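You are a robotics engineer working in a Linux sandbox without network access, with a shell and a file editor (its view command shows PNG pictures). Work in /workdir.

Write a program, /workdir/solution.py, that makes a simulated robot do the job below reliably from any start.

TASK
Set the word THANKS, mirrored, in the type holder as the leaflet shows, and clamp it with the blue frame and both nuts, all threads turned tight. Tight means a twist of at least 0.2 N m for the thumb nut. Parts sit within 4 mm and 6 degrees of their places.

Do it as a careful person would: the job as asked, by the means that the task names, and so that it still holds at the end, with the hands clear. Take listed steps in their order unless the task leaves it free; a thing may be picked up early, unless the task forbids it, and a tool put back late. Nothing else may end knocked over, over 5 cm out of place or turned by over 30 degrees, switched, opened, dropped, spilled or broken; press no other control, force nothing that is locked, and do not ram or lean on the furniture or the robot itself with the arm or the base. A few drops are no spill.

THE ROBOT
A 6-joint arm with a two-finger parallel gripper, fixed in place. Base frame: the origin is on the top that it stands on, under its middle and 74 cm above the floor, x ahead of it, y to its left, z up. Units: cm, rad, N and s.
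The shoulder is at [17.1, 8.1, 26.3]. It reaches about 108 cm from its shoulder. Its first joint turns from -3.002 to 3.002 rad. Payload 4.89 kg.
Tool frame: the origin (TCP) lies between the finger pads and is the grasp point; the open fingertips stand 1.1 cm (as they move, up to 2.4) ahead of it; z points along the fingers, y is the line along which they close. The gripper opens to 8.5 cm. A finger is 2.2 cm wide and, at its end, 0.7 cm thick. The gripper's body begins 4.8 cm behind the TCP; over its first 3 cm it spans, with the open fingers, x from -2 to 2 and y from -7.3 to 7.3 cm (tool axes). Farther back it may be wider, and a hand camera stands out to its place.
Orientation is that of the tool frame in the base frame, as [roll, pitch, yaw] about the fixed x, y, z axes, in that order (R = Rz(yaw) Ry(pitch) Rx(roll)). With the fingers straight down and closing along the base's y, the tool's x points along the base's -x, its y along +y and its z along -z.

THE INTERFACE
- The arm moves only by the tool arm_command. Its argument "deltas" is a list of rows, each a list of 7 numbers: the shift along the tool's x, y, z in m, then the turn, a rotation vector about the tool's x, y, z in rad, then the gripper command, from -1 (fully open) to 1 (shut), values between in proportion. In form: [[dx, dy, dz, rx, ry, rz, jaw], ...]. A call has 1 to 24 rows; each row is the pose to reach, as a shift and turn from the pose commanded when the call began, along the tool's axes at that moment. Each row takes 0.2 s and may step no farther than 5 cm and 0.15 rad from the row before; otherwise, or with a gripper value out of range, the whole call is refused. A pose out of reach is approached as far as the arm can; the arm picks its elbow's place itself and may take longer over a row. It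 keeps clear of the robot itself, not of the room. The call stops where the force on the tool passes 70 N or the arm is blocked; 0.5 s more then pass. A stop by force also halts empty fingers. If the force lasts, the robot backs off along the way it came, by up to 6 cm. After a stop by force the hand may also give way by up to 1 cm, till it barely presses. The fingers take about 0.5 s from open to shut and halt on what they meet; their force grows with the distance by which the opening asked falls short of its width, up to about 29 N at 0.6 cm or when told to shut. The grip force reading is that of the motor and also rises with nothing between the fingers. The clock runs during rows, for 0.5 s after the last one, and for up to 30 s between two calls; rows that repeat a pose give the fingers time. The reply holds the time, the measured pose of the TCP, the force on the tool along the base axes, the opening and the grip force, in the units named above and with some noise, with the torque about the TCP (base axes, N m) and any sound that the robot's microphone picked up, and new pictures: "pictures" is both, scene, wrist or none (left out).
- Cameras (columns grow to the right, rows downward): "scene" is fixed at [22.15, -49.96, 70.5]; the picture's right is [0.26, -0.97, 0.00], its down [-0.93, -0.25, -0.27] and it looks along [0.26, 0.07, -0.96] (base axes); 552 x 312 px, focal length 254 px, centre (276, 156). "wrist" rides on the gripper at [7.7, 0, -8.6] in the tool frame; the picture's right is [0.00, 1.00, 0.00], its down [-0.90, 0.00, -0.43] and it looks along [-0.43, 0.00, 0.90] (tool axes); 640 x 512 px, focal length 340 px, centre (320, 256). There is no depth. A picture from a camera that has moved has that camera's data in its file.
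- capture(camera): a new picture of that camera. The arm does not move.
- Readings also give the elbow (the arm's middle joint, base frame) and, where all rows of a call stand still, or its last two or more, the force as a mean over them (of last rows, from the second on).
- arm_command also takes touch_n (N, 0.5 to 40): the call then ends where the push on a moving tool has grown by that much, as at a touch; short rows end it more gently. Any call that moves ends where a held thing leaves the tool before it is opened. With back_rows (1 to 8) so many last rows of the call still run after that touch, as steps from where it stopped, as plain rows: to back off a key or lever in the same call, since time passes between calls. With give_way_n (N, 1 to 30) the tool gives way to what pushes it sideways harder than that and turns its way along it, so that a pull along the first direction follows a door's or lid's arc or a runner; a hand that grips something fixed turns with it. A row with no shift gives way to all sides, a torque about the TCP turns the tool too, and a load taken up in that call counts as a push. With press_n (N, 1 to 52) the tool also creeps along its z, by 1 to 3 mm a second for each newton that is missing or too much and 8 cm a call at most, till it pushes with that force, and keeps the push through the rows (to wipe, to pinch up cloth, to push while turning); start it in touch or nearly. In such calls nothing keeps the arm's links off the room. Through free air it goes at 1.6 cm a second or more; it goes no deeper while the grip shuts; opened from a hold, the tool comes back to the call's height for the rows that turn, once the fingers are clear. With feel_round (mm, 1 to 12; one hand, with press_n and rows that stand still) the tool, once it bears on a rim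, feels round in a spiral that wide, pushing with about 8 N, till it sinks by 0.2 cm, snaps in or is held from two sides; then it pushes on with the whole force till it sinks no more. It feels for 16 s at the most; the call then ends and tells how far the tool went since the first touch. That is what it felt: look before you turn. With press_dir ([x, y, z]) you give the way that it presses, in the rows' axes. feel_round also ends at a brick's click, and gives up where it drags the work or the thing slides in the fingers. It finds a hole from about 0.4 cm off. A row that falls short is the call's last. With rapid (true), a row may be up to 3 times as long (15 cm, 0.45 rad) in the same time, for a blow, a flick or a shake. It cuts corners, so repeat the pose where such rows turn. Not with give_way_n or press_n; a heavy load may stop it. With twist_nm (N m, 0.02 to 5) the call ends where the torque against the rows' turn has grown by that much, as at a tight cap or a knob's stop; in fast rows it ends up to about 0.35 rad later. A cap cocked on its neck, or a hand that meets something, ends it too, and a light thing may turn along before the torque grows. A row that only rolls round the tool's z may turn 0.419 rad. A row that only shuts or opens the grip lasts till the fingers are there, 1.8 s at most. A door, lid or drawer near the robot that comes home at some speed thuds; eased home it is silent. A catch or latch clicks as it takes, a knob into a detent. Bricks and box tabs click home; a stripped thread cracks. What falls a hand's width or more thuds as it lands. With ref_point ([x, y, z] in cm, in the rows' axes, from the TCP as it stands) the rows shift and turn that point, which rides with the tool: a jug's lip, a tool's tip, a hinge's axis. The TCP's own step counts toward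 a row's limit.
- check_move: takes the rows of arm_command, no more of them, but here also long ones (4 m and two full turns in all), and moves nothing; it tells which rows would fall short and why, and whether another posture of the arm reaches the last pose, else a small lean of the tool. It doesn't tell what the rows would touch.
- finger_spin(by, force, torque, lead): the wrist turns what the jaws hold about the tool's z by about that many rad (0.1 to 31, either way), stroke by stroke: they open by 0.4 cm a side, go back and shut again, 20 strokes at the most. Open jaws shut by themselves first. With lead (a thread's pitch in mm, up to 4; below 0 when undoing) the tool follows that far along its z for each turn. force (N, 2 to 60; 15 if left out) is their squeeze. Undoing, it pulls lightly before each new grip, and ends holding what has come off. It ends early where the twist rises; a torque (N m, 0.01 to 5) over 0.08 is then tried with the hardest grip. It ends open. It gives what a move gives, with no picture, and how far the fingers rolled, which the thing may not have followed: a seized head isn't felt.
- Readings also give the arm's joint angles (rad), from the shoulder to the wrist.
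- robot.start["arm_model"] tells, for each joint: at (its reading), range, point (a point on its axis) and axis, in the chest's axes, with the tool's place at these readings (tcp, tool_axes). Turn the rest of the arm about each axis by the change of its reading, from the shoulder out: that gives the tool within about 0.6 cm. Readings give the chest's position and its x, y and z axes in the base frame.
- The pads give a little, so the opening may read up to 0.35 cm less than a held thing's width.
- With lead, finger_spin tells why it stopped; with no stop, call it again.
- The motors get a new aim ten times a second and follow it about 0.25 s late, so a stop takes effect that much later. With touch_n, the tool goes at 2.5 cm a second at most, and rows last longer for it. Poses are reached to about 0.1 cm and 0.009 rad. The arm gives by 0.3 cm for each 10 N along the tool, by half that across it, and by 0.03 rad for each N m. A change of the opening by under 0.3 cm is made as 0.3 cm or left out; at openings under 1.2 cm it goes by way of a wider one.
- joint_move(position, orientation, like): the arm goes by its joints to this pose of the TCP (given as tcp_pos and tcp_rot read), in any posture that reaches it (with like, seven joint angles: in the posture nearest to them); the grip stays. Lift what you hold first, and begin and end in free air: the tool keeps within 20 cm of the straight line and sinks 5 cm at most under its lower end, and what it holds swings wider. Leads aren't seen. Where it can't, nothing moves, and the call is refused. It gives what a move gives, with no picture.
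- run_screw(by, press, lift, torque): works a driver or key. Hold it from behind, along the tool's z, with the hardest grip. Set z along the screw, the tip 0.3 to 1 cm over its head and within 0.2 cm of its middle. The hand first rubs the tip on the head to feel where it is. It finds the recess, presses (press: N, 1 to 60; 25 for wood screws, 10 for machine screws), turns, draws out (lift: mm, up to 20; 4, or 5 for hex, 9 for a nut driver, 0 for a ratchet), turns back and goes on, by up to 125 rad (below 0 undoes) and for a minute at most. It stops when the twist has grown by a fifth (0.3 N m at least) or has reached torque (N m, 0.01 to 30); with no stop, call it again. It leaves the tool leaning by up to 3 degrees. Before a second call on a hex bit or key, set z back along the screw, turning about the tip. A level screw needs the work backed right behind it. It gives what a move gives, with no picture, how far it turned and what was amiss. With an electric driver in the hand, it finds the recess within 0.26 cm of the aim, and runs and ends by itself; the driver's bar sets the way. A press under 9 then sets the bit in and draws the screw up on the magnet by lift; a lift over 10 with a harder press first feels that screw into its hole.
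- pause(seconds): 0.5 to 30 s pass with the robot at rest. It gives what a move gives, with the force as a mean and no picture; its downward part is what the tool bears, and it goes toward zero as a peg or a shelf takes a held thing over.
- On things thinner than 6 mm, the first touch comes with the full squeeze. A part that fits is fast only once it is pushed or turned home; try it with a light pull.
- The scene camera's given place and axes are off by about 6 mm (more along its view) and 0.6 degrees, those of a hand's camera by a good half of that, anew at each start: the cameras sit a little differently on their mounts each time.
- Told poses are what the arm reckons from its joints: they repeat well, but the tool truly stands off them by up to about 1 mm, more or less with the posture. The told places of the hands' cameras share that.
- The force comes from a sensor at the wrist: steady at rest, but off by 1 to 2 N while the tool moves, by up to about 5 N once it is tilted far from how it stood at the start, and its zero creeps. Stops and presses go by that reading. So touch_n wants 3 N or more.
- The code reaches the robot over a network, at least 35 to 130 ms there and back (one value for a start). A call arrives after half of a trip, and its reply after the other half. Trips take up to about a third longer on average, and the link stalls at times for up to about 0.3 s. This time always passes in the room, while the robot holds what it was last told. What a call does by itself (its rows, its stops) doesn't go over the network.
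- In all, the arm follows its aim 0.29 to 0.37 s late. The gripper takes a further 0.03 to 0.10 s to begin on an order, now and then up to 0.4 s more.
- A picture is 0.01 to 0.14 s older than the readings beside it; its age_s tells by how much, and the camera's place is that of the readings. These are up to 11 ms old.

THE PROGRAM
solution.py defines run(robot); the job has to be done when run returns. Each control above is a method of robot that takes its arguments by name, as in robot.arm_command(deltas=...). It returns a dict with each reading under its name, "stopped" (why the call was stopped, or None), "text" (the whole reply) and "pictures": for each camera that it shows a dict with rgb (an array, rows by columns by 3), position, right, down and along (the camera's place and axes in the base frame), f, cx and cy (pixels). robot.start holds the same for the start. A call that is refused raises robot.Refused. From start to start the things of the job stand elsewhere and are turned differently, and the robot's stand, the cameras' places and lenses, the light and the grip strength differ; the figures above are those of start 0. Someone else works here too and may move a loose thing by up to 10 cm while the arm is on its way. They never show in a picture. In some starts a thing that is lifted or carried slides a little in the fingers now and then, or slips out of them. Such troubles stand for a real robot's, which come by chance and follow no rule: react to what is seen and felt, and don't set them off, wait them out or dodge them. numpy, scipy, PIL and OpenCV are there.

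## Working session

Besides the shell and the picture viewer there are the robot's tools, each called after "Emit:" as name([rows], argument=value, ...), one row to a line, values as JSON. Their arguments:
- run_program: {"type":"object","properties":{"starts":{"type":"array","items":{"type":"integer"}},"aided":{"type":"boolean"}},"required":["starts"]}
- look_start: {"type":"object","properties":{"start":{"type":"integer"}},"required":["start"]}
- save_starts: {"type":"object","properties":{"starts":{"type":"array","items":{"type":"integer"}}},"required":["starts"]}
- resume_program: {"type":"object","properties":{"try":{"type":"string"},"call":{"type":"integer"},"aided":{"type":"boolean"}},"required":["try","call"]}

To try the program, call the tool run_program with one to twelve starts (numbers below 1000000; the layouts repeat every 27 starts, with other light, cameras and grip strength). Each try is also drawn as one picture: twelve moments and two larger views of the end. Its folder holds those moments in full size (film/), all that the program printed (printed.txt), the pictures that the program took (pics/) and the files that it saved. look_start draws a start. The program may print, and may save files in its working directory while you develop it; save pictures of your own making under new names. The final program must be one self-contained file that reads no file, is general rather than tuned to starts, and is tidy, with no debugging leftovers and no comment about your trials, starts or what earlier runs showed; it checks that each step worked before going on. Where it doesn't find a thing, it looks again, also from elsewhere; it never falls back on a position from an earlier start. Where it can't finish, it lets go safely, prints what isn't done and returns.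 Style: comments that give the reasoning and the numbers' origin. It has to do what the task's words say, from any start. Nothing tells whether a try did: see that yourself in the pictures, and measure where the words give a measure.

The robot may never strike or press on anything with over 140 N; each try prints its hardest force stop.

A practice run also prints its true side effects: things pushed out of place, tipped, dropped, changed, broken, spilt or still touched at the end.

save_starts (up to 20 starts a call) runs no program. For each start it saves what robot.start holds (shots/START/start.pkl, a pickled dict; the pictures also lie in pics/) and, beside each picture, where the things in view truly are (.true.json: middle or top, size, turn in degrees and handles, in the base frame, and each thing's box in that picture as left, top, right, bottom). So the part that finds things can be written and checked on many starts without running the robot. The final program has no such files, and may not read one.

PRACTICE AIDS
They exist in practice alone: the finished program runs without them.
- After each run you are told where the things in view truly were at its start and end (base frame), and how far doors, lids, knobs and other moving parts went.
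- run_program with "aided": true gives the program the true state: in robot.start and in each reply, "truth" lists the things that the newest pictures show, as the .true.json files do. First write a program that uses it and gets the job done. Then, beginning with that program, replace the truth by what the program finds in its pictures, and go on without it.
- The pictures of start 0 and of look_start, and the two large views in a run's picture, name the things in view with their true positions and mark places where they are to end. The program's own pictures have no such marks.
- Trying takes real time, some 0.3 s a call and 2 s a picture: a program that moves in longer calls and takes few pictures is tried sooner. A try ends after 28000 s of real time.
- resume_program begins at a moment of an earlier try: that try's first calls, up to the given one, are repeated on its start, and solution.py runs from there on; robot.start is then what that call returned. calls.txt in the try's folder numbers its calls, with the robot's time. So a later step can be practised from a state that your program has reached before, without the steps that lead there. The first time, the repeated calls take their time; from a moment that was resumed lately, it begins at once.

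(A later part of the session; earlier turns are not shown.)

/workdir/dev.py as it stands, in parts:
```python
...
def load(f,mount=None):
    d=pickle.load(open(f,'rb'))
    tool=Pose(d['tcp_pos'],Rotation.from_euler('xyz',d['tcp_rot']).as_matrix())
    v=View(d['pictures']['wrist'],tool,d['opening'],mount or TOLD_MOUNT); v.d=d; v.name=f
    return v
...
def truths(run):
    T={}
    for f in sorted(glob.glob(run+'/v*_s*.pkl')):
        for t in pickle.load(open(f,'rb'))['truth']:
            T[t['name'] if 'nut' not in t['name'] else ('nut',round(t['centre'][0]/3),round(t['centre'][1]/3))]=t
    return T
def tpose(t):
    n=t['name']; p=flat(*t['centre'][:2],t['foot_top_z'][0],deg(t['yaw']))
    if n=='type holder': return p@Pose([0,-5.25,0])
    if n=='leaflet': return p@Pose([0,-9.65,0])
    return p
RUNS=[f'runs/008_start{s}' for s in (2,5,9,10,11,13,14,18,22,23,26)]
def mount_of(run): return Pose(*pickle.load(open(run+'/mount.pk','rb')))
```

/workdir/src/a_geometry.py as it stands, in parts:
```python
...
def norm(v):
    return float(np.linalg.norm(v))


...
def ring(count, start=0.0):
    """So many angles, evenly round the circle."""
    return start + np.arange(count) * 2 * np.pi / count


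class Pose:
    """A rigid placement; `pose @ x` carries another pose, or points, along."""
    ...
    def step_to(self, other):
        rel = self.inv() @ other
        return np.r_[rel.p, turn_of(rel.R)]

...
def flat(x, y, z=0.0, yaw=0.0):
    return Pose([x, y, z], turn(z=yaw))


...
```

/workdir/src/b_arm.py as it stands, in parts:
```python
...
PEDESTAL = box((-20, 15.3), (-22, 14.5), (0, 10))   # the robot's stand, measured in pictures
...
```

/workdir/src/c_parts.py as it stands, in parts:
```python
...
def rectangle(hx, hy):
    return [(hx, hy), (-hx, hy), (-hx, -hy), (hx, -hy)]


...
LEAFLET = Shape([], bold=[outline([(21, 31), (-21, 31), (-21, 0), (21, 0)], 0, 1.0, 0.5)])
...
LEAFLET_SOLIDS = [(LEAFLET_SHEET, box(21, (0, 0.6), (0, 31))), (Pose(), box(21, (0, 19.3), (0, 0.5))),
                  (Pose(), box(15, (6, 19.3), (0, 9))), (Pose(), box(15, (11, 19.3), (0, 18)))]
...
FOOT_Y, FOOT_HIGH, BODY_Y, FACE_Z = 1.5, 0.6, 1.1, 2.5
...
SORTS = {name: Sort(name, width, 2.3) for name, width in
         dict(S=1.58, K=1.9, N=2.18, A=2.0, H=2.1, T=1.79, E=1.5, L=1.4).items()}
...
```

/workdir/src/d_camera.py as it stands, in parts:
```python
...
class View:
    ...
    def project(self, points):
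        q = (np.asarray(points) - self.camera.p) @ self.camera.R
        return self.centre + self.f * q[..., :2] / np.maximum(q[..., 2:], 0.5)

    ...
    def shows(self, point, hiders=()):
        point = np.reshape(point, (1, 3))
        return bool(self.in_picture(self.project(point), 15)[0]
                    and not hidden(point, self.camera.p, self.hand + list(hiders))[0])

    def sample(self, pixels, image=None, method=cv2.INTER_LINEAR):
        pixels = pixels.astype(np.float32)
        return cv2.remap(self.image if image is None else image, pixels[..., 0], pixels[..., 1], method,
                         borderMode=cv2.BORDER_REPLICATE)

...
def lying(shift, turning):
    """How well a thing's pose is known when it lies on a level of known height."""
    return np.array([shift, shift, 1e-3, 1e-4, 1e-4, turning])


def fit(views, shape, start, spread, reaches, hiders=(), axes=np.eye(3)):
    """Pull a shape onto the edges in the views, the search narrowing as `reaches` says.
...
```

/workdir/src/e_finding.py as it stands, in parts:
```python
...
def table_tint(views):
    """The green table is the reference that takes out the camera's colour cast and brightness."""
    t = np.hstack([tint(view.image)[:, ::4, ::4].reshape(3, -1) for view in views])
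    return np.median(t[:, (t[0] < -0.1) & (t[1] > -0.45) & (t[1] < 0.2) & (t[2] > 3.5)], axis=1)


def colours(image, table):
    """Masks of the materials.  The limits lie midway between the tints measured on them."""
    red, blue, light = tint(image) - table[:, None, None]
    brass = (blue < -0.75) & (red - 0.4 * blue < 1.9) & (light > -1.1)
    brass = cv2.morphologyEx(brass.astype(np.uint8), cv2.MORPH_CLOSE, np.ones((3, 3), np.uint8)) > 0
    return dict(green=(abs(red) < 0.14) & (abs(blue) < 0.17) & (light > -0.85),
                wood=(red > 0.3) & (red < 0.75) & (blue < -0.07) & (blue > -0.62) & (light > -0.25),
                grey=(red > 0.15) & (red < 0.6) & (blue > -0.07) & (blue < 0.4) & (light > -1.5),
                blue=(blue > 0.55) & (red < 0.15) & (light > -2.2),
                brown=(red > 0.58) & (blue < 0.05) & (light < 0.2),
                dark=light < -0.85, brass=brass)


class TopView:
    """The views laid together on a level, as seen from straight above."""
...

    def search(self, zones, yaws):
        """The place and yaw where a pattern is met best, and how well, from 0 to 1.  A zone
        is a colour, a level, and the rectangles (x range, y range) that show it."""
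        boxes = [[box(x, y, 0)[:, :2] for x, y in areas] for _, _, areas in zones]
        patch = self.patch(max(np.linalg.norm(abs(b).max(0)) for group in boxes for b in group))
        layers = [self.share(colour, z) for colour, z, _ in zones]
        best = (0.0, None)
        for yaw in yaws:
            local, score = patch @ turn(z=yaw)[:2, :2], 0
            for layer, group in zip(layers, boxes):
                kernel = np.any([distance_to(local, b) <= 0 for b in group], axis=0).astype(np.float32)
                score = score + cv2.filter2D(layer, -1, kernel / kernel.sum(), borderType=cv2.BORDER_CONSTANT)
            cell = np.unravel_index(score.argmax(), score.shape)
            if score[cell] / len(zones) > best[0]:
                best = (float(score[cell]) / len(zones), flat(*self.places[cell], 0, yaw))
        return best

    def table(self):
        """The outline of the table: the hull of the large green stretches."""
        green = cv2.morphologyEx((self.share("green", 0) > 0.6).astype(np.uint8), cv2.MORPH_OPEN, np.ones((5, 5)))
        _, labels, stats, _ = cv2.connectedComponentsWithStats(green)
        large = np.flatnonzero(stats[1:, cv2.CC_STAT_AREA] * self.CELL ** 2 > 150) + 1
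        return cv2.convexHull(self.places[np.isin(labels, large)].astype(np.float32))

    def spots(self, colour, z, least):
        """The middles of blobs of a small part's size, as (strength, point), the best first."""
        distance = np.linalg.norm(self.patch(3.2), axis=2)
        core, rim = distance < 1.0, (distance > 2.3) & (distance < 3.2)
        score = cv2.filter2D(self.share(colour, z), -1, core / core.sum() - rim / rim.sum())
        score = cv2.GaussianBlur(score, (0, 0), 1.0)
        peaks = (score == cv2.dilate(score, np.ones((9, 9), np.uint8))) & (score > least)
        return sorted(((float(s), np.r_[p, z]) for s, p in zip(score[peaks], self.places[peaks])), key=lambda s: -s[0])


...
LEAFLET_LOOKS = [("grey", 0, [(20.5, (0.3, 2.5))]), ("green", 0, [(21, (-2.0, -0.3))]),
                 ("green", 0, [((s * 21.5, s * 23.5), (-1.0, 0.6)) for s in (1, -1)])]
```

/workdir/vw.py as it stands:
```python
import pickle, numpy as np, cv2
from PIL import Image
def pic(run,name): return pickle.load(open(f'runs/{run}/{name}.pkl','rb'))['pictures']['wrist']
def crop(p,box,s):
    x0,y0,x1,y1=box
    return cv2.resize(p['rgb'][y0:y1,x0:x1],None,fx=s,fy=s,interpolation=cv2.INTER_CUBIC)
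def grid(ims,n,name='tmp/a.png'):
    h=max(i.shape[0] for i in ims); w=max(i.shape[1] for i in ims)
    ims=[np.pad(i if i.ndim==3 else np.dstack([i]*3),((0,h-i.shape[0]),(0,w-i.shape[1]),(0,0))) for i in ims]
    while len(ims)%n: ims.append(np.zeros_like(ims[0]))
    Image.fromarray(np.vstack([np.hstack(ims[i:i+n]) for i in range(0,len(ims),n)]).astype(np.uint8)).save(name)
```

View /workdir/tmp/a.png

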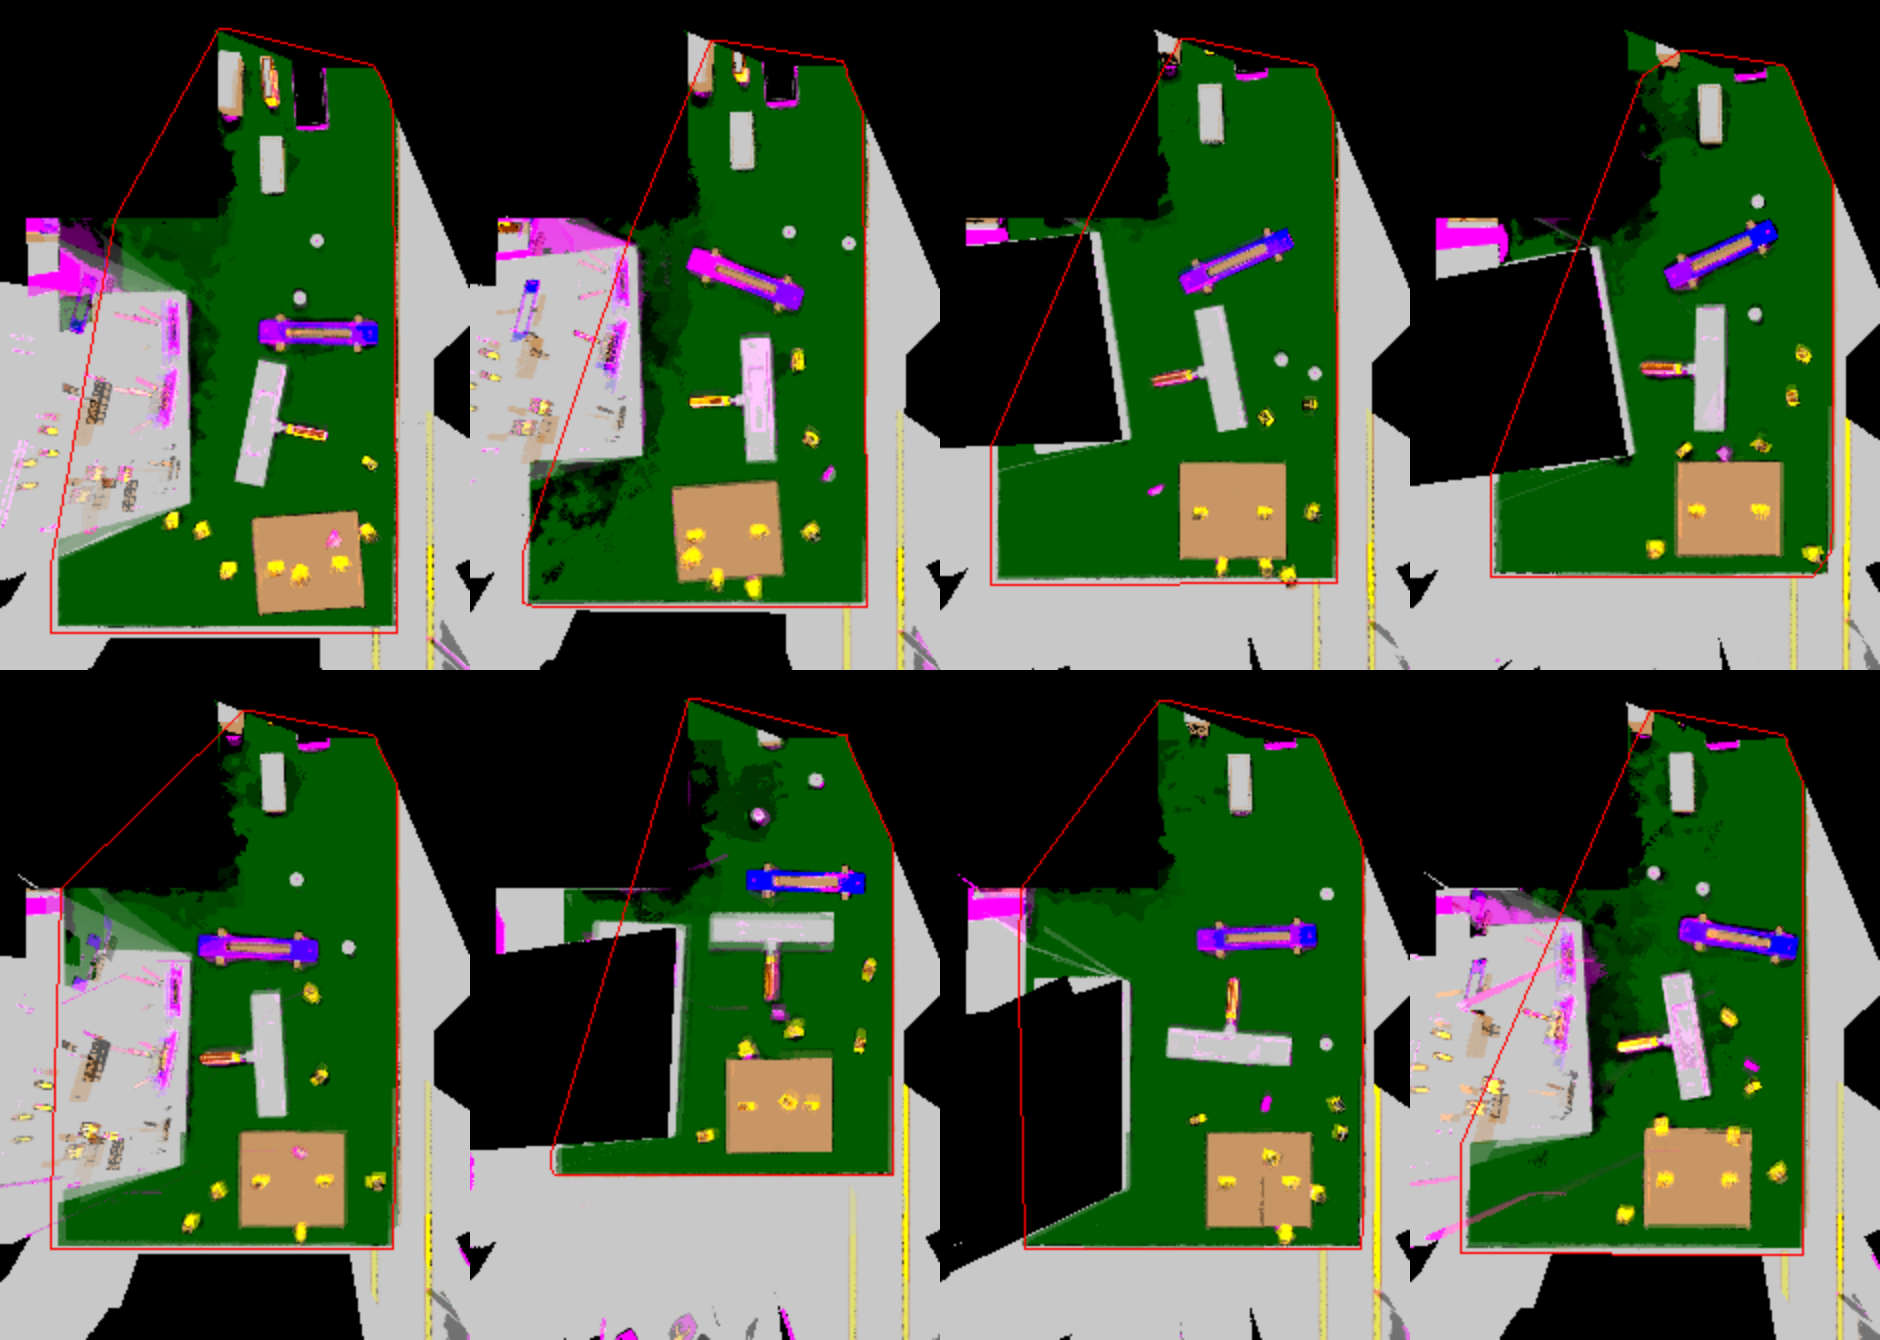

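```bash
cd /workdir && python - <<'E'
s=open('/workdir/src/e_finding.py').read()
s=s.replace("green=(abs(red) < 0.14) & (abs(blue) < 0.17) & (light > -0.85),","green=(red > -0.45) & (red < 0.14) & (abs(blue) < 0.2) & (light > -0.9),")
s=s.replace('''    def search(self, zones, yaws):''','''    def search(self, zones, yaws, within):''')
s=s.replace('''            cell = np.unravel_index(score.argmax(), score.shape)''','''            cell = np.unravel_index((score * within).argmax(), score.shape)''')
s=s.replace('''    def spots(self''','''    def inside(self, hull):
        """For each cell: how far it lies inside this outline, below zero if outside."""
        a = hull[:, 0]
        along = np.roll(a, -1, axis=0) - a
        inward = np.c_[-along[:, 1], along[:, 0]] / np.linalg.norm(along, axis=1, keepdims=True)
        return (self.places @ inward.T - (a * inward).sum(1)).min(2)

    def spots(self''')
open('/workdir/src/e_finding.py','w').write(s)
E
cat > src/f_small.py <<'E'
# ---------------------------------------------------------------- finding the small parts

FACE_CELL = 0.08


def face_pattern(sort):
    """The top of a letter as a small picture, rows along y: 1 on the face, 0 on its ground."""
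    size = np.round(np.array([sort.half, BODY_Y]) * 2 / FACE_CELL - 2).astype(int) // 2 * 2 + 1
    fine = np.zeros(size[::-1] * 8, np.uint8)
    lines = [np.round((line / FACE_CELL + size / 2) * 8 - 0.5).astype(np.int32) for line in sort.face]
    cv2.fillPoly(fine, lines, 255)
    small = cv2.resize(fine, tuple(map(int, size)), interpolation=cv2.INTER_AREA).astype(np.float32) / 255
    return cv2.GaussianBlur(small, (0, 0), 0.7)


PATTERNS = {name: face_pattern(sort) for name, sort in SORTS.items() if sort.face}


def face_picture(view, pose, size):
    """The plane of a letter's face as this view shows it.  The blue channel parts face from brass."""
    x, y = np.meshgrid(*[(np.arange(n) - (n - 1) / 2) * FACE_CELL for n in size])
    return view.sample(view.project(pose @ np.dstack([x, y, np.full(x.shape, FACE_Z)])))[..., 1:].mean(2)


def facing(views, pose, hiders=()):
    """The views that show the face of a letter at this pose, the best first."""
    centre = pose @ [0, 0, FACE_Z]
    merit = [(view.camera.p - centre) @ pose.R[:, 2] / norm(view.camera.p - centre) ** 2 for view in views]
    rim = pose @ np.c_[rectangle(0.8, 0.8), [FACE_Z] * 4]
    return [view for m, view in sorted(zip(merit, views), key=lambda pair: -pair[0])
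            if m * norm(view.camera.p - centre) > 0.35 and all(view.shows(p, hiders) for p in rim)]


def likeness(views, sort, pose):
    """How much the face seen at this pose is like the sort's, up to 1; None if no view shows it."""
    pattern = PATTERNS[sort.name]
    scores = [cv2.matchTemplate(face_picture(view, pose, np.add(pattern.shape[::-1], 2)), pattern,
                                cv2.TM_CCOEFF_NORMED).max() for view in facing(views, pose)[:3]]
    return float(np.mean(scores)) if scores else None


def read_face(views, around, reach, yaws, hiders=()):
    """Look for a face within reach of a pose, in its plane.  Returns (likeness, pose) by letter."""
    views, size = facing(views, around, hiders)[:3], 2 * int((reach + BODY_Y) / FACE_CELL) + 1
    best = {name: (0.0, around) for name in PATTERNS}
    for yaw in yaws if views else ():
        pose = around @ flat(0, 0, 0, yaw)
        pictures = [face_picture(view, pose, (size, size)) for view in views]
        for name, pattern in PATTERNS.items():
            score = sum(cv2.matchTemplate(p, pattern, cv2.TM_CCOEFF_NORMED) for p in pictures) / len(views)
            _, top, _, cell = cv2.minMaxLoc(score)
            if top > best[name][0]:
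                best[name] = (top, pose @ flat(*(cell - (np.array(score.shape[::-1]) - 1) / 2) * FACE_CELL))
    return best
E
cat > tmp/v11.py <<'E'
exec(open('/workdir/dev.py').read())
for run in RUNS:
    T=truths(run); m=mount_of(run); V=[load(f,m) for f in sorted(glob.glob(run+'/v*_[sc]?.pkl'))]
    t0=time.time(); tt=table_tint(V)
    for v in V: v.colours=colours(v.image,tt)
    top=TopView(V[:7]); hull=top.table(); ins=top.inside(hull)
    s,lp=top.search(LEAFLET_LOOKS,ring(120),ins>5)
    def err(p,t,sym=1): 
        d=tpose(t).step_to(p); a=(np.degrees(d[5])+180/sym)%(360/sym)-180/sym; return np.round([d[0],d[1],a],1)
    lp2,q=fit(V,LEAFLET,lp,lying(2,0.1),(12,8,6,4,3))
    print(run[-2:],'leaf',round(s,2),err(lp,T['leaflet']),err(lp2,T['leaflet']),round(q,2))
    hiders=[(lp2@p,b) for p,b in LEAFLET_SOLIDS[:1]]+[(Pose(),PEDESTAL)]
    top=TopView(V,hiders)
    for col,z,least in (('brass',1.7,0.2),('dark',1.4,0.15),('grey',1.3,0.25)):
        out=[]
        for s,p in top.spots(col,z,least):
            if cv2.pointPolygonTest(hull,tuple(map(float,p[:2])),True)<-1: continue
            k,t=min(T.items(),key=lambda kt:norm(np.array(kt[1]['centre'][:2])-p[:2])); d=norm(np.array(t['centre'][:2])-p[:2])
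            txt=f"{t['name'].split()[-1] if d<2 else '?(%.0f,%.0f)'%tuple(p[:2])}{'*' if t['tilt'] and d<2 else ''}:{s:.2f}"+(f"/{d:.1f}" if d<2 else '')
            if col=='brass':
                B=[(sc,n,lv) for lv in (0,0.8) for n,(sc,_) in read_face(V,flat(*p[:2],lv),1.2,ring(60),hiders).items()]; B.sort(reverse=True)
                o=[b for b in B if b[1]!=B[0][1]][0]
                txt+=f"[{B[0][1]}{B[0][0]:.2f}@{B[0][2]} {o[1]}{o[0]:.2f}]"
            out.append(txt)
        print('   ',col,' '.join(out))
    print(round(time.time()-t0,1))
E
python tmp/v11.py
```

```text
t2 leaf 0.96 [-0.2  0.3 -1. ] [-0.2  0.5  0.3] 0.56
    brass e:0.84/0.5[E0.61@0.8 L0.51] h:0.80/0.6[H0.77@0.8 L0.66] l:0.79/0.4[T0.72@0.8 L0.66] k:0.77/1.0[K0.74@0 T0.59] t:0.77/0.9[T0.73@0 L0.73] a:0.73/1.1[A0.71@0 L0.52] n:0.68/1.6[A0.66@0 L0.57] ?(27,1):0.53[L0.61@0.8 K0.54] s:0.40/1.1[S0.88@0 E0.58] holder:0.40/1.1[L0.53@0 E0.33] box:0.22/1.8[A0.67@0.8 L0.61] ?(35,-66):0.21[L0.52@0.8 T0.40] ?(46,-105):0.20[L0.56@0 N0.41]
    dark ?(-6,-35):0.60 spacer:0.57/0.1 ?(36,-4):0.43 ?(43,-46):0.43 ?(25,-44):0.40 ?(18,-2):0.39 ?(42,-43):0.33 ?(38,-46):0.31 ?(39,-43):0.26 box:0.25/1.5 ?(11,-51):0.22 ?(27,4):0.21 ?(30,-46):0.20 ?(37,7):0.19 ?(30,-43):0.19 ?(34,-47):0.18 ?(10,-56):0.18 ?(46,-42):0.18 holder:0.15/1.9
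    grey nut:0.85/0.1 nut:0.84/0.2 ?(17,2):0.70 ?(-8,-39):0.69 ?(18,10):0.67 ?(9,-50):0.65 ?(0,-38):0.65 ?(9,-67):0.65 ?(9,-60):0.63 ?(9,-77):0.62 ?(26,-7):0.61 ?(9,-38):0.60 ?(9,-40):0.60 ?(-17,-87):0.59 ?(9,-46):0.59 ?(26,-15):0.59 ?(24,-74):0.55 ?(20,-73):0.54 ?(26,9):0.54 box:0.54/0.8 ?(9,-74):0.54 ?(25,-52):0.53 ?(28,-52):0.52 ?(27,-64):0.43 ?(44,-104):0.40 ?(26,-10):0.37 ?(52,-92):0.35 ?(32,-104):0.34 ?(35,-104):0.34 ?(-10,-104):0.33 ?(21,-104):0.33 ?(9,-104):0.33 ?(24,-104):0.33 ?(49,-104):0.33 ?(22,-67):0.32 ?(13,-104):0.32 ?(25,-68):0.32 ?(6,-104):0.32 ?(27,-58):0.32 ?(22,-63):0.32 ?(-1,-104):0.32 ?(23,-59):0.31 ?(52,-97):0.31 spacer:0.30/0.9 ?(-6,-104):0.30 ?(-18,-92):0.29 ?(-18,-96):0.29 ?(-18,-100):0.29
5.6
t5 leaf 0.94 [0.7 0.3 1. ] [-0.3  0.6 -0.2] 0.59
    brass k*:0.92/0.7[L0.51@0.8 A0.42] s:0.78/0.4[S0.81@0.8 E0.56] n:0.77/0.7[N0.74@0.8 L0.57] l:0.69/0.1[L0.64@0.8 T0.60] ?(27,6):0.63[L0.62@0.8 K0.60] e:0.62/0.4[E0.84@0.8 L0.57] h:0.58/1.1[H0.88@0 L0.69] holder:0.52/0.9[L0.50@0 E0.33] ?(18,-59):0.50[L0.51@0 T0.35] a:0.45/1.1[A0.91@0 L0.71] t:0.32/0.9[T0.87@0 L0.83]
    dark ?(0,-27):0.63 ?(18,-30):0.58 spacer:0.57/0.2 ?(36,1):0.52 frame:0.39/1.8 ?(24,-34):0.38 ?(26,-32):0.33 ?(27,6):0.33 ?(36,-39):0.32 ?(18,3):0.32 ?(38,-36):0.31 ?(32,-38):0.25 ?(37,7):0.24 ?(22,-59):0.22 ?(18,-59):0.21 ?(7,-38):0.19 ?(28,-94):0.19 ?(7,-62):0.19 ?(34,-35):0.18 ?(31,-34):0.16 ?(4,-31):0.15 t:0.15/1.1
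    grey nut:0.86/0.1 nut:0.81/0.1 ?(6,-68):0.76 ?(4,-29):0.74 ?(17,7):0.69 box:0.69/0.9 ?(5,-41):0.68 ?(5,-46):0.65 ?(5,-54):0.65 ?(6,-64):0.65 ?(5,-51):0.65 ?(5,-33):0.64 ?(5,-36):0.63 ?(26,-2):0.60 ?(-17,-72):0.55 ?(31,-47):0.54 ?(32,-69):0.54 ?(28,-47):0.54 ?(29,-69):0.54 ?(27,-10):0.53 holder:0.43/1.9 ?(45,-100):0.42 ?(52,-92):0.34 ?(-17,-79):0.34 ?(5,-100):0.33 ?(-17,-88):0.33 ?(-17,-76):0.33 ?(32,-100):0.33 ?(13,-100):0.33 ?(16,-100):0.33 ?(20,-100):0.33 ?(-0,-100):0.32 ?(23,-100):0.32 ?(-7,-100):0.32 ?(28,-100):0.32 ?(32,-62):0.32 ?(37,-100):0.32 ?(-12,-100):0.32 ?(-17,-95):0.32 ?(-17,-83):0.32 ?(31,-54):0.32 ?(28,-62):0.31 spacer:0.31/0.4 ?(49,-100):0.30 ?(28,-53):0.29
5.4
t9 leaf 0.98 [-0.3 -0.   0. ] [-0.1  0.5 -0.3] 0.52
    brass s*:0.76/0.7[L0.56@0 T0.49] n:0.70/1.6[L0.71@0 A0.66] h:0.63/1.3[H0.78@0 L0.71] e:0.55/0.7[E0.72@0.8 L0.53] l:0.53/0.5[T0.76@0.8 L0.73] a:0.49/1.3[A0.92@0 L0.79] holder:0.39/0.9[L0.52@0.8 T0.38] k:0.35/0.9[K0.91@0 T0.78] t:0.27/1.3[T0.89@0 L0.80]
    dark spacer:0.65/0.3 ?(34,6):0.60 ?(18,8):0.44 ?(22,-34):0.32 ?(24,-33):0.30 ?(41,-27):0.29 ?(21,-54):0.23 ?(17,-55):0.22 ?(28,-30):0.20 ?(36,-30):0.19 ?(34,-32):0.19
    grey ?(17,13):0.87 nut:0.86/0.1 nut:0.85/0.1 ?(-7,-68):0.75 ?(4,-26):0.73 ?(10,-65):0.71 ?(8,-53):0.64 ?(7,-49):0.64 ?(4,-31):0.63 ?(6,-45):0.63 ?(6,-40):0.63 ?(9,-60):0.63 ?(5,-37):0.63 ?(26,3):0.62 ?(26,-5):0.57 ?(-17,-69):0.56 ?(29,-63):0.54 ?(-1,-67):0.54 ?(28,-41):0.53 ?(32,-63):0.53 ?(24,-42):0.53 ?(45,-94):0.51 holder:0.44/1.9 ?(39,-95):0.43 ?(-17,-80):0.34 ?(-1,-94):0.34 ?(-10,-94):0.33 ?(35,-94):0.33 ?(-17,-75):0.33 ?(-6,-94):0.33 ?(26,-95):0.33 ?(30,-95):0.32 ?(10,-94):0.32 ?(-17,-87):0.32 ?(26,-48):0.32 ?(27,-57):0.32 ?(29,-48):0.32 ?(31,-56):0.32 ?(16,-94):0.32 ?(6,-95):0.32 ?(30,-52):0.32 ?(52,-90):0.32 ?(49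,-95):0.31
4.4
10 leaf 0.97 [-0.7 -0.1 -1. ] [0.  0.3 0.3] 0.5
    brass a:0.84/1.1[A0.93@0 L0.71] n:0.70/1.4[N0.92@0 H0.60] e:0.63/0.6[E0.78@0.8 S0.53] l:0.63/0.5[L0.84@0.8 T0.80] s:0.50/1.1[S0.79@0 E0.54] holder:0.47/0.8[L0.52@0 T0.38] t:0.45/1.1[T0.91@0 L0.84] h:0.39/1.1[H0.92@0 L0.73] k:0.34/0.7[K0.92@0 T0.77]
    dark ?(38,6):0.54 ?(42,6):0.53 spacer*:0.45/0.2 ?(24,-33):0.41 ?(23,-53):0.36 ?(36,-30):0.21 ?(32,-32):0.20 ?(10,-38):0.20 ?(8,-34):0.17
    grey nut:0.87/0.2 nut:0.87/0.1 ?(22,12):0.72 ?(8,-29):0.70 ?(16,-68):0.65 ?(57,-69):0.64 ?(31,3):0.64 ?(11,-42):0.63 ?(12,-46):0.63 ?(12,-51):0.61 ?(13,-55):0.61 ?(15,-64):0.61 ?(14,-60):0.60 ?(31,-5):0.60 ?(10,-34):0.59 ?(57,-78):0.56 ?(57,-74):0.56 ?(-12,-74):0.56 ?(30,-63):0.54 ?(33,-63):0.53 ?(33,-41):0.53 ?(30,-41):0.53 ?(28,-52):0.43 ?(46,-94):0.40 spacer*:0.40/0.2 ?(51,-94):0.39 ?(-0,-72):0.34 ?(41,-94):0.34 ?(37,-94):0.33 ?(33,-47):0.33 ?(10,-94):0.33 ?(30,-48):0.33 ?(30,-56):0.33 ?(-4,-94):0.32 ?(15,-94):0.32 ?(1,-94):0.32 ?(4,-94):0.32 ?(33,-51):0.32 ?(33,-56):0.32 ?(-8,-94):0.32 ?(26,-94):0.32 ?(30,-94):0.31 ?(18,-94):0.31 ?(21,-94):0.31 ?(-12,-79):0.31 ?(-12,-90):0.31 ?(-12,-86):0.31 ?(-12,-82):0.30
4.3
11 leaf 0.96 [-1.7  0.2 -1. ] [-0.2  0.4  0.3] 0.6
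    brass h:0.79/1.1[H0.80@0 L0.65] s*:0.72/0.6[T0.55@0 L0.52] k:0.69/0.9[K0.88@0 T0.73] e:0.63/0.5[E0.74@0.8 L0.55] l:0.58/0.6[L0.79@0.8 T0.78] n:0.55/1.0[N0.95@0 A0.75] holder:0.49/0.9[L0.50@0 T0.38] a:0.47/1.1[A0.89@0 L0.65] t:0.32/0.7[T0.96@0 L0.90]
    dark ?(-17,-26):0.70 ?(34,6):0.61 ?(13,-35):0.45 spacer:0.41/0.4 ?(19,8):0.41 ?(18,-36):0.37 ?(25,-36):0.35 frame:0.25/2.0 ?(21,-32):0.24 ?(15,-57):0.23 ?(8,-39):0.23 ?(34,-37):0.21 ?(34,-34):0.20
    grey nut:0.90/0.2 ?(17,13):0.89 nut:0.89/0.1 ?(8,-67):0.67 ?(8,-54):0.64 ?(-0,-36):0.64 ?(9,-42):0.63 ?(9,-49):0.62 ?(8,-61):0.61 ?(-8,-38):0.61 ?(8,-76):0.60 ?(26,3):0.59 ?(-17,-84):0.57 ?(27,-5):0.57 ?(-8,-36):0.55 ?(-17,-28):0.55 ?(28,-66):0.54 ?(23,-45):0.54 ?(24,-67):0.54 ?(26,-45):0.53 ?(-17,-41):0.50 holder:0.44/1.9 ?(-17,-24):0.42 ?(45,-94):0.39 ?(23,-51):0.33 ?(10,-94):0.33 ?(-2,-94):0.33 ?(30,-94):0.33 ?(39,-94):0.33 ?(27,-56):0.33 ?(-10,-94):0.33 ?(-16,-36):0.33 ?(6,-94):0.33 ?(27,-50):0.33 ?(15,-94):0.32 ?(-7,-94):0.32 ?(22,-94):0.32 ?(25,-94):0.32 ?(-17,-90):0.31 spacer:0.30/0.6 ?(49,-95):0.29 ?(52,-91):0.29
4.8
13 leaf 0.98 [-0.2 -0.2 -1. ] [-0.3  0.3 -0.4] 0.6
    brass a*:0.76/0.4[L0.61@0 A0.44] s:0.58/0.7[S0.88@0 E0.64] e:0.53/0.5[E0.94@0 S0.67] n:0.49/1.2[N0.90@0 L0.70] l:0.42/0.9[L0.87@0.8 T0.64] holder:0.41/1.1[L0.54@0 T0.39] t:0.40/0.4[T0.89@0 L0.83] h:0.39/0.8[H0.74@0.8 L0.68] k:0.29/1.3[K0.88@0 T0.75] ?(32,-42):0.22[L0.47@0 T0.38]
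    dark spacer:0.72/0.1 nut:0.37/0.8 a*:0.32/1.9 ?(45,-19):0.32 ?(32,-42):0.23 ?(32,-38):0.23 ?(12,-39):0.22 ?(28,-22):0.19 ?(45,-22):0.19 ?(33,-19):0.15 ?(32,7):0.15
    grey nut:0.88/0.1 ?(31,9):0.81 ?(-3,-30):0.77 ?(14,-31):0.71 nut:0.70/0.3 ?(12,-69):0.68 ?(13,-50):0.65 ?(6,-30):0.65 ?(57,-60):0.65 ?(3,-30):0.64 ?(12,-60):0.64 ?(13,-43):0.62 ?(14,-35):0.58 ?(-13,-74):0.56 ?(21,-28):0.55 ?(21,-31):0.54 ?(43,-28):0.53 ?(43,-32):0.52 ?(57,-67):0.51 holder:0.46/1.7 ?(48,-80):0.36 ?(28,-28):0.32 ?(33,-28):0.31 ?(36,-32):0.31 ?(56,-11):0.26
4.2
14 leaf 0.96 [-0.2  0.2  0. ] [-0.3  0.4  0.5] 0.53
    brass k*:0.89/0.7[L0.49@0.8 T0.43] h:0.71/1.5[H0.85@0 L0.71] e:0.69/0.6[E0.77@0.8 L0.51] l:0.59/0.5[L0.80@0.8 T0.74] s:0.53/1.3[S0.74@0 E0.51] n:0.53/0.9[N0.80@0.8 A0.57] holder:0.48/1.3[L0.50@0 E0.35] t:0.43/1.2[T0.92@0 L0.86] a:0.38/1.2[A0.87@0 L0.64] ?(31,-42):0.21[L0.41@0 T0.40]
    dark spacer:0.66/0.3 ?(38,6):0.56 ?(41,6):0.55 ?(-12,-26):0.50 ?(24,-32):0.49 ?(42,-33):0.37 ?(8,-44):0.32 ?(38,-33):0.28 ?(30,-34):0.28 ?(29,-30):0.26 holder:0.19/0.0 ?(-12,-30):0.16 h:0.16/2.0 ?(45,-34):0.15
    grey ?(-8,-41):0.84 nut:0.83/0.1 nut:0.81/0.1 ?(-1,-42):0.70 ?(32,3):0.66 ?(9,-54):0.64 ?(9,-69):0.64 ?(57,-89):0.64 ?(9,-59):0.63 ?(22,12):0.63 ?(9,-46):0.63 ?(9,-64):0.63 ?(8,-81):0.62 ?(4,-40):0.61 ?(32,-5):0.58 ?(57,-53):0.58 ?(57,-70):0.57 ?(18,-51):0.55 ?(9,-74):0.54 ?(40,-56):0.54 ?(57,-78):0.53 ?(18,-54):0.53 ?(40,-53):0.52 ?(-12,-43):0.47 holder:0.43/2.0 ?(46,-95):0.40 ?(51,-95):0.40 ?(-13,-23):0.36 ?(-12,-33):0.34 ?(38,-94):0.34 ?(1,-94):0.33 ?(33,-56):0.33 ?(28,-55):0.33 ?(-12,-38):0.32 ?(-7,-94):0.32 ?(29,-95):0.32 ?(21,-95):0.32 ?(25,-95):0.32 ?(34,-95):0.32 ?(14,-95):0.32 ?(24,-55):0.32 ?(25,-52):0.32 ?(6,-95):0.31 ?(10,-95):0.31 ?(-12,-28):0.27
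4.5
18 leaf 0.92 [0.5 0.  0. ] [-0.   0.4  0.3] 0.59
    brass a:0.84/0.9[A0.87@0 L0.54] ?(16,-54):0.66[L0.52@0 H0.34] l:0.62/0.4[L0.79@0.8 T0.77] n*:0.61/0.7[N0.73@0 A0.65] e:0.60/0.7[E0.75@0.8 L0.56] h:0.55/0.9[H0.95@0 L0.76] holder:0.53/1.2[L0.51@0 H0.36] k:0.52/0.6[K0.77@0.8 T0.65] s:0.48/0.5[S0.94@0 E0.64] t:0.40/0.6[T0.93@0 L0.86]
    dark ?(-5,-28):0.74 spacer:0.57/0.3 ?(34,6):0.55 ?(36,6):0.54 ?(9,-38):0.33 ?(1,-29):0.27 ?(28,-30):0.27 frame:0.26/1.8 ?(32,-33):0.26 ?(35,-34):0.25 ?(25,-46):0.25 ?(43,-35):0.23 ?(16,-54):0.20 ?(47,-36):0.19 ?(32,-30):0.19 ?(48,-32):0.18 ?(19,8):0.18 ?(5,-35):0.16 ?(20,-54):0.16
    grey ?(17,12):0.89 nut:0.86/0.1 nut:0.79/0.3 ?(8,-69):0.76 ?(6,-30):0.71 ?(7,-55):0.67 ?(7,-62):0.67 ?(6,-48):0.67 ?(6,-42):0.64 ?(6,-36):0.63 ?(26,4):0.60 ?(27,-5):0.57 ?(28,-63):0.54 ?(-17,-74):0.54 ?(27,-41):0.53 ?(24,-41):0.53 ?(30,-62):0.52 holder:0.44/1.7 ?(45,-94):0.39 ?(-17,-81):0.34 ?(28,-48):0.34 ?(41,-94):0.33 ?(31,-94):0.33 ?(29,-52):0.33 ?(36,-94):0.33 ?(25,-94):0.33 ?(-5,-94):0.33 ?(6,-95):0.32 ?(10,-95):0.32 ?(15,-94):0.32 ?(-0,-95):0.32 ?(-17,-86):0.32 ?(-12,-94):0.32 ?(25,-48):0.31 ?(20,-95):0.31 ?(26,-56):0.31 ?(-17,-90):0.30 ?(49,-95):0.30 ?(52,-91):0.29
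4.6
22 leaf 0.98 [ 0.2 -0.2  0. ] [-0.1  0.4 -0.1] 0.56
    brass s:0.65/0.6[S0.93@0.8 E0.64] h:0.61/1.4[H0.65@0 L0.65] n:0.49/1.0[N0.90@0 A0.67] e:0.48/0.8[E0.80@0.8 T0.57] holder:0.43/1.3[L0.52@0.8 T0.40] l:0.42/0.3[L0.88@0.8 T0.83] t:0.39/0.8[T0.94@0 L0.87] a*:0.38/0.8[L0.66@0 A0.61] k:0.35/1.1[K0.87@0 T0.74] ?(21,-50):0.26[L0.52@0.8 T0.40]
    dark ?(24,-27):0.68 spacer:0.66/0.4 ?(42,-25):0.42 ?(22,-50):0.31 ?(25,-50):0.30 ?(32,-27):0.27 ?(38,-27):0.26 ?(8,-22):0.26 ?(2,-22):0.24 ?(-3,-22):0.21 ?(10,-39):0.19
    grey nut:0.90/0.1 nut:0.88/0.2 ?(-5,-33):0.78 ?(13,-70):0.68 ?(12,-46):0.67 ?(-2,-32):0.66 ?(12,-53):0.66 ?(12,-62):0.64 ?(12,-58):0.63 ?(11,-36):0.63 ?(11,-32):0.63 ?(30,7):0.62 ?(12,-41):0.61 ?(32,0):0.58 ?(57,-60):0.58 ?(-12,-78):0.56 ?(57,-54):0.55 ?(34,-58):0.54 ?(57,-57):0.54 ?(31,-36):0.53 ?(36,-57):0.53 ?(28,-37):0.53 ?(57,-64):0.51 spacer:0.48/0.1 ?(57,-50):0.47 ?(56,-88):0.45 holder:0.45/2.0 ?(57,-75):0.41 ?(57,-70):0.41 ?(57,-81):0.38 ?(46,-90):0.37 ?(50,-90):0.37 ?(36,-90):0.36 ?(41,-90):0.35 ?(22,-90):0.33 ?(3,-90):0.33 ?(10,-90):0.33 ?(15,-90):0.33 ?(57,-29):0.33 ?(30,-90):0.32 ?(33,-43):0.32 ?(35,-51):0.32 ?(18,-90):0.32 ?(-2,-90):0.32 ?(34,-48):0.32 ?(26,-90):0.32 ?(30,-43):0.32 ?(-8,-90):0.31 ?(-5,-90):0.31 ?(-12,-85):0.30 ?(-12,-82):0.30
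4.6
23 leaf 0.98 [-0.8 -0.2 -1. ] [ 0.1  0.4 -0.2] 0.52
    brass e:0.81/0.1[E0.62@0.8 L0.54] l:0.77/0.1[T0.70@0.8 L0.62] h:0.77/1.1[H0.91@0 T0.69] n:0.76/1.3[N0.93@0 L0.74] t:0.52/1.1[T0.90@0 L0.87] holder:0.46/0.9[L0.50@0 T0.42] ?(26,1):0.40[L0.61@0.8 K0.53] a:0.37/1.2[A0.93@0 L0.70] s:0.33/1.1[S0.94@0 E0.64] k:0.26/0.4[K0.81@0 T0.64]
    dark ?(-17,-34):0.69 spacer:0.55/0.4 ?(18,-2):0.51 ?(34,-4):0.40 ?(24,-37):0.33 ?(-17,-28):0.33 ?(-18,-45):0.33 ?(27,1):0.27 ?(15,-66):0.27 box:0.26/1.6 ?(18,-66):0.25 ?(37,8):0.25 ?(6,-58):0.23 ?(42,-47):0.20 ?(28,-40):0.19 ?(38,-45):0.19 ?(29,-37):0.17 ?(40,-42):0.17 ?(31,-42):0.16 ?(43,-44):0.16 ?(-17,-39):0.16
    grey nut:0.95/0.2 nut:0.89/0.1 ?(1,-52):0.80 ?(17,2):0.71 ?(7,-53):0.68 ?(18,10):0.68 ?(5,-91):0.67 ?(6,-70):0.66 ?(6,-81):0.64 ?(6,-66):0.63 ?(6,-61):0.62 ?(6,-74):0.61 ?(26,-7):0.60 ?(26,-15):0.56 ?(-17,-31):0.55 ?(26,-78):0.55 ?(26,-56):0.54 ?(23,-77):0.54 ?(30,-56):0.54 ?(-16,-37):0.51 box:0.48/0.4 ?(-1,-97):0.44 holder:0.44/1.9 ?(26,-11):0.42 ?(44,-104):0.41 ?(34,-104):0.39 ?(25,-104):0.34 ?(10,-104):0.34 ?(30,-104):0.34 ?(49,-104):0.33 ?(19,-104):0.33 ?(2,-104):0.33 ?(-17,-40):0.33 ?(27,-72):0.33 ?(14,-104):0.33 ?(25,-62):0.33 ?(28,-64):0.33 ?(-2,-104):0.32 ?(28,-67):0.32 ?(24,-71):0.32 ?(-16,-44):0.31 ?(52,-91):0.30 ?(52,-97):0.28
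4.6
26 leaf 0.98 [ 0.   0.2 -1. ] [ 0.7  0.5 -0.1] 0.58
    brass h:0.74/1.3[H0.74@0 L0.65] k:0.60/1.3[K0.87@0 T0.71] t:0.58/1.0[T0.84@0 L0.73] s:0.54/0.9[S0.91@0 E0.63] e:0.52/0.6[E0.79@0.8 L0.54] l:0.50/0.4[L0.82@0.8 T0.72] a:0.45/1.0[A0.94@0 L0.78] holder:0.44/1.1[L0.45@0 T0.40] n:0.42/0.8[N0.90@0 A0.65] ?(27,-54):0.22[L0.46@0 T0.35]
    dark spacer:0.73/0.4 ?(17,-22):0.48 ?(14,-24):0.30 ?(28,-53):0.27 ?(4,-38):0.25 ?(30,-31):0.24 ?(27,-50):0.24 ?(4,-32):0.24 ?(26,-28):0.22 ?(21,-29):0.22 ?(11,-23):0.21 ?(28,-3):0.17
    grey nut:0.85/0.1 nut:0.83/0.1 ?(5,-29):0.77 ?(5,-44):0.67 ?(5,-62):0.67 ?(6,-68):0.67 ?(5,-52):0.66 ?(5,-58):0.65 ?(5,-33):0.64 ?(26,8):0.63 ?(26,-0):0.60 ?(1,-69):0.55 ?(13,-44):0.53 ?(14,-46):0.53 ?(34,-38):0.53 ?(35,-41):0.53 ?(-17,-70):0.50 ?(-11,-70):0.45 holder:0.44/1.8 ?(-4,-70):0.39 ?(44,-90):0.37 ?(25,-90):0.36 ?(20,-90):0.35 ?(1,-90):0.34 ?(-17,-79):0.33 ?(38,-90):0.33 ?(-6,-90):0.33 ?(-12,-90):0.33 ?(49,-90):0.33 ?(21,-41):0.32 ?(27,-40):0.32 ?(31,-90):0.31 ?(10,-90):0.31 ?(-17,-85):0.31 ?(13,-90):0.31 ?(6,-90):0.31 ?(29,-43):0.31 ?(-17,-74):0.30 ?(20,-45):0.30
4.4
```

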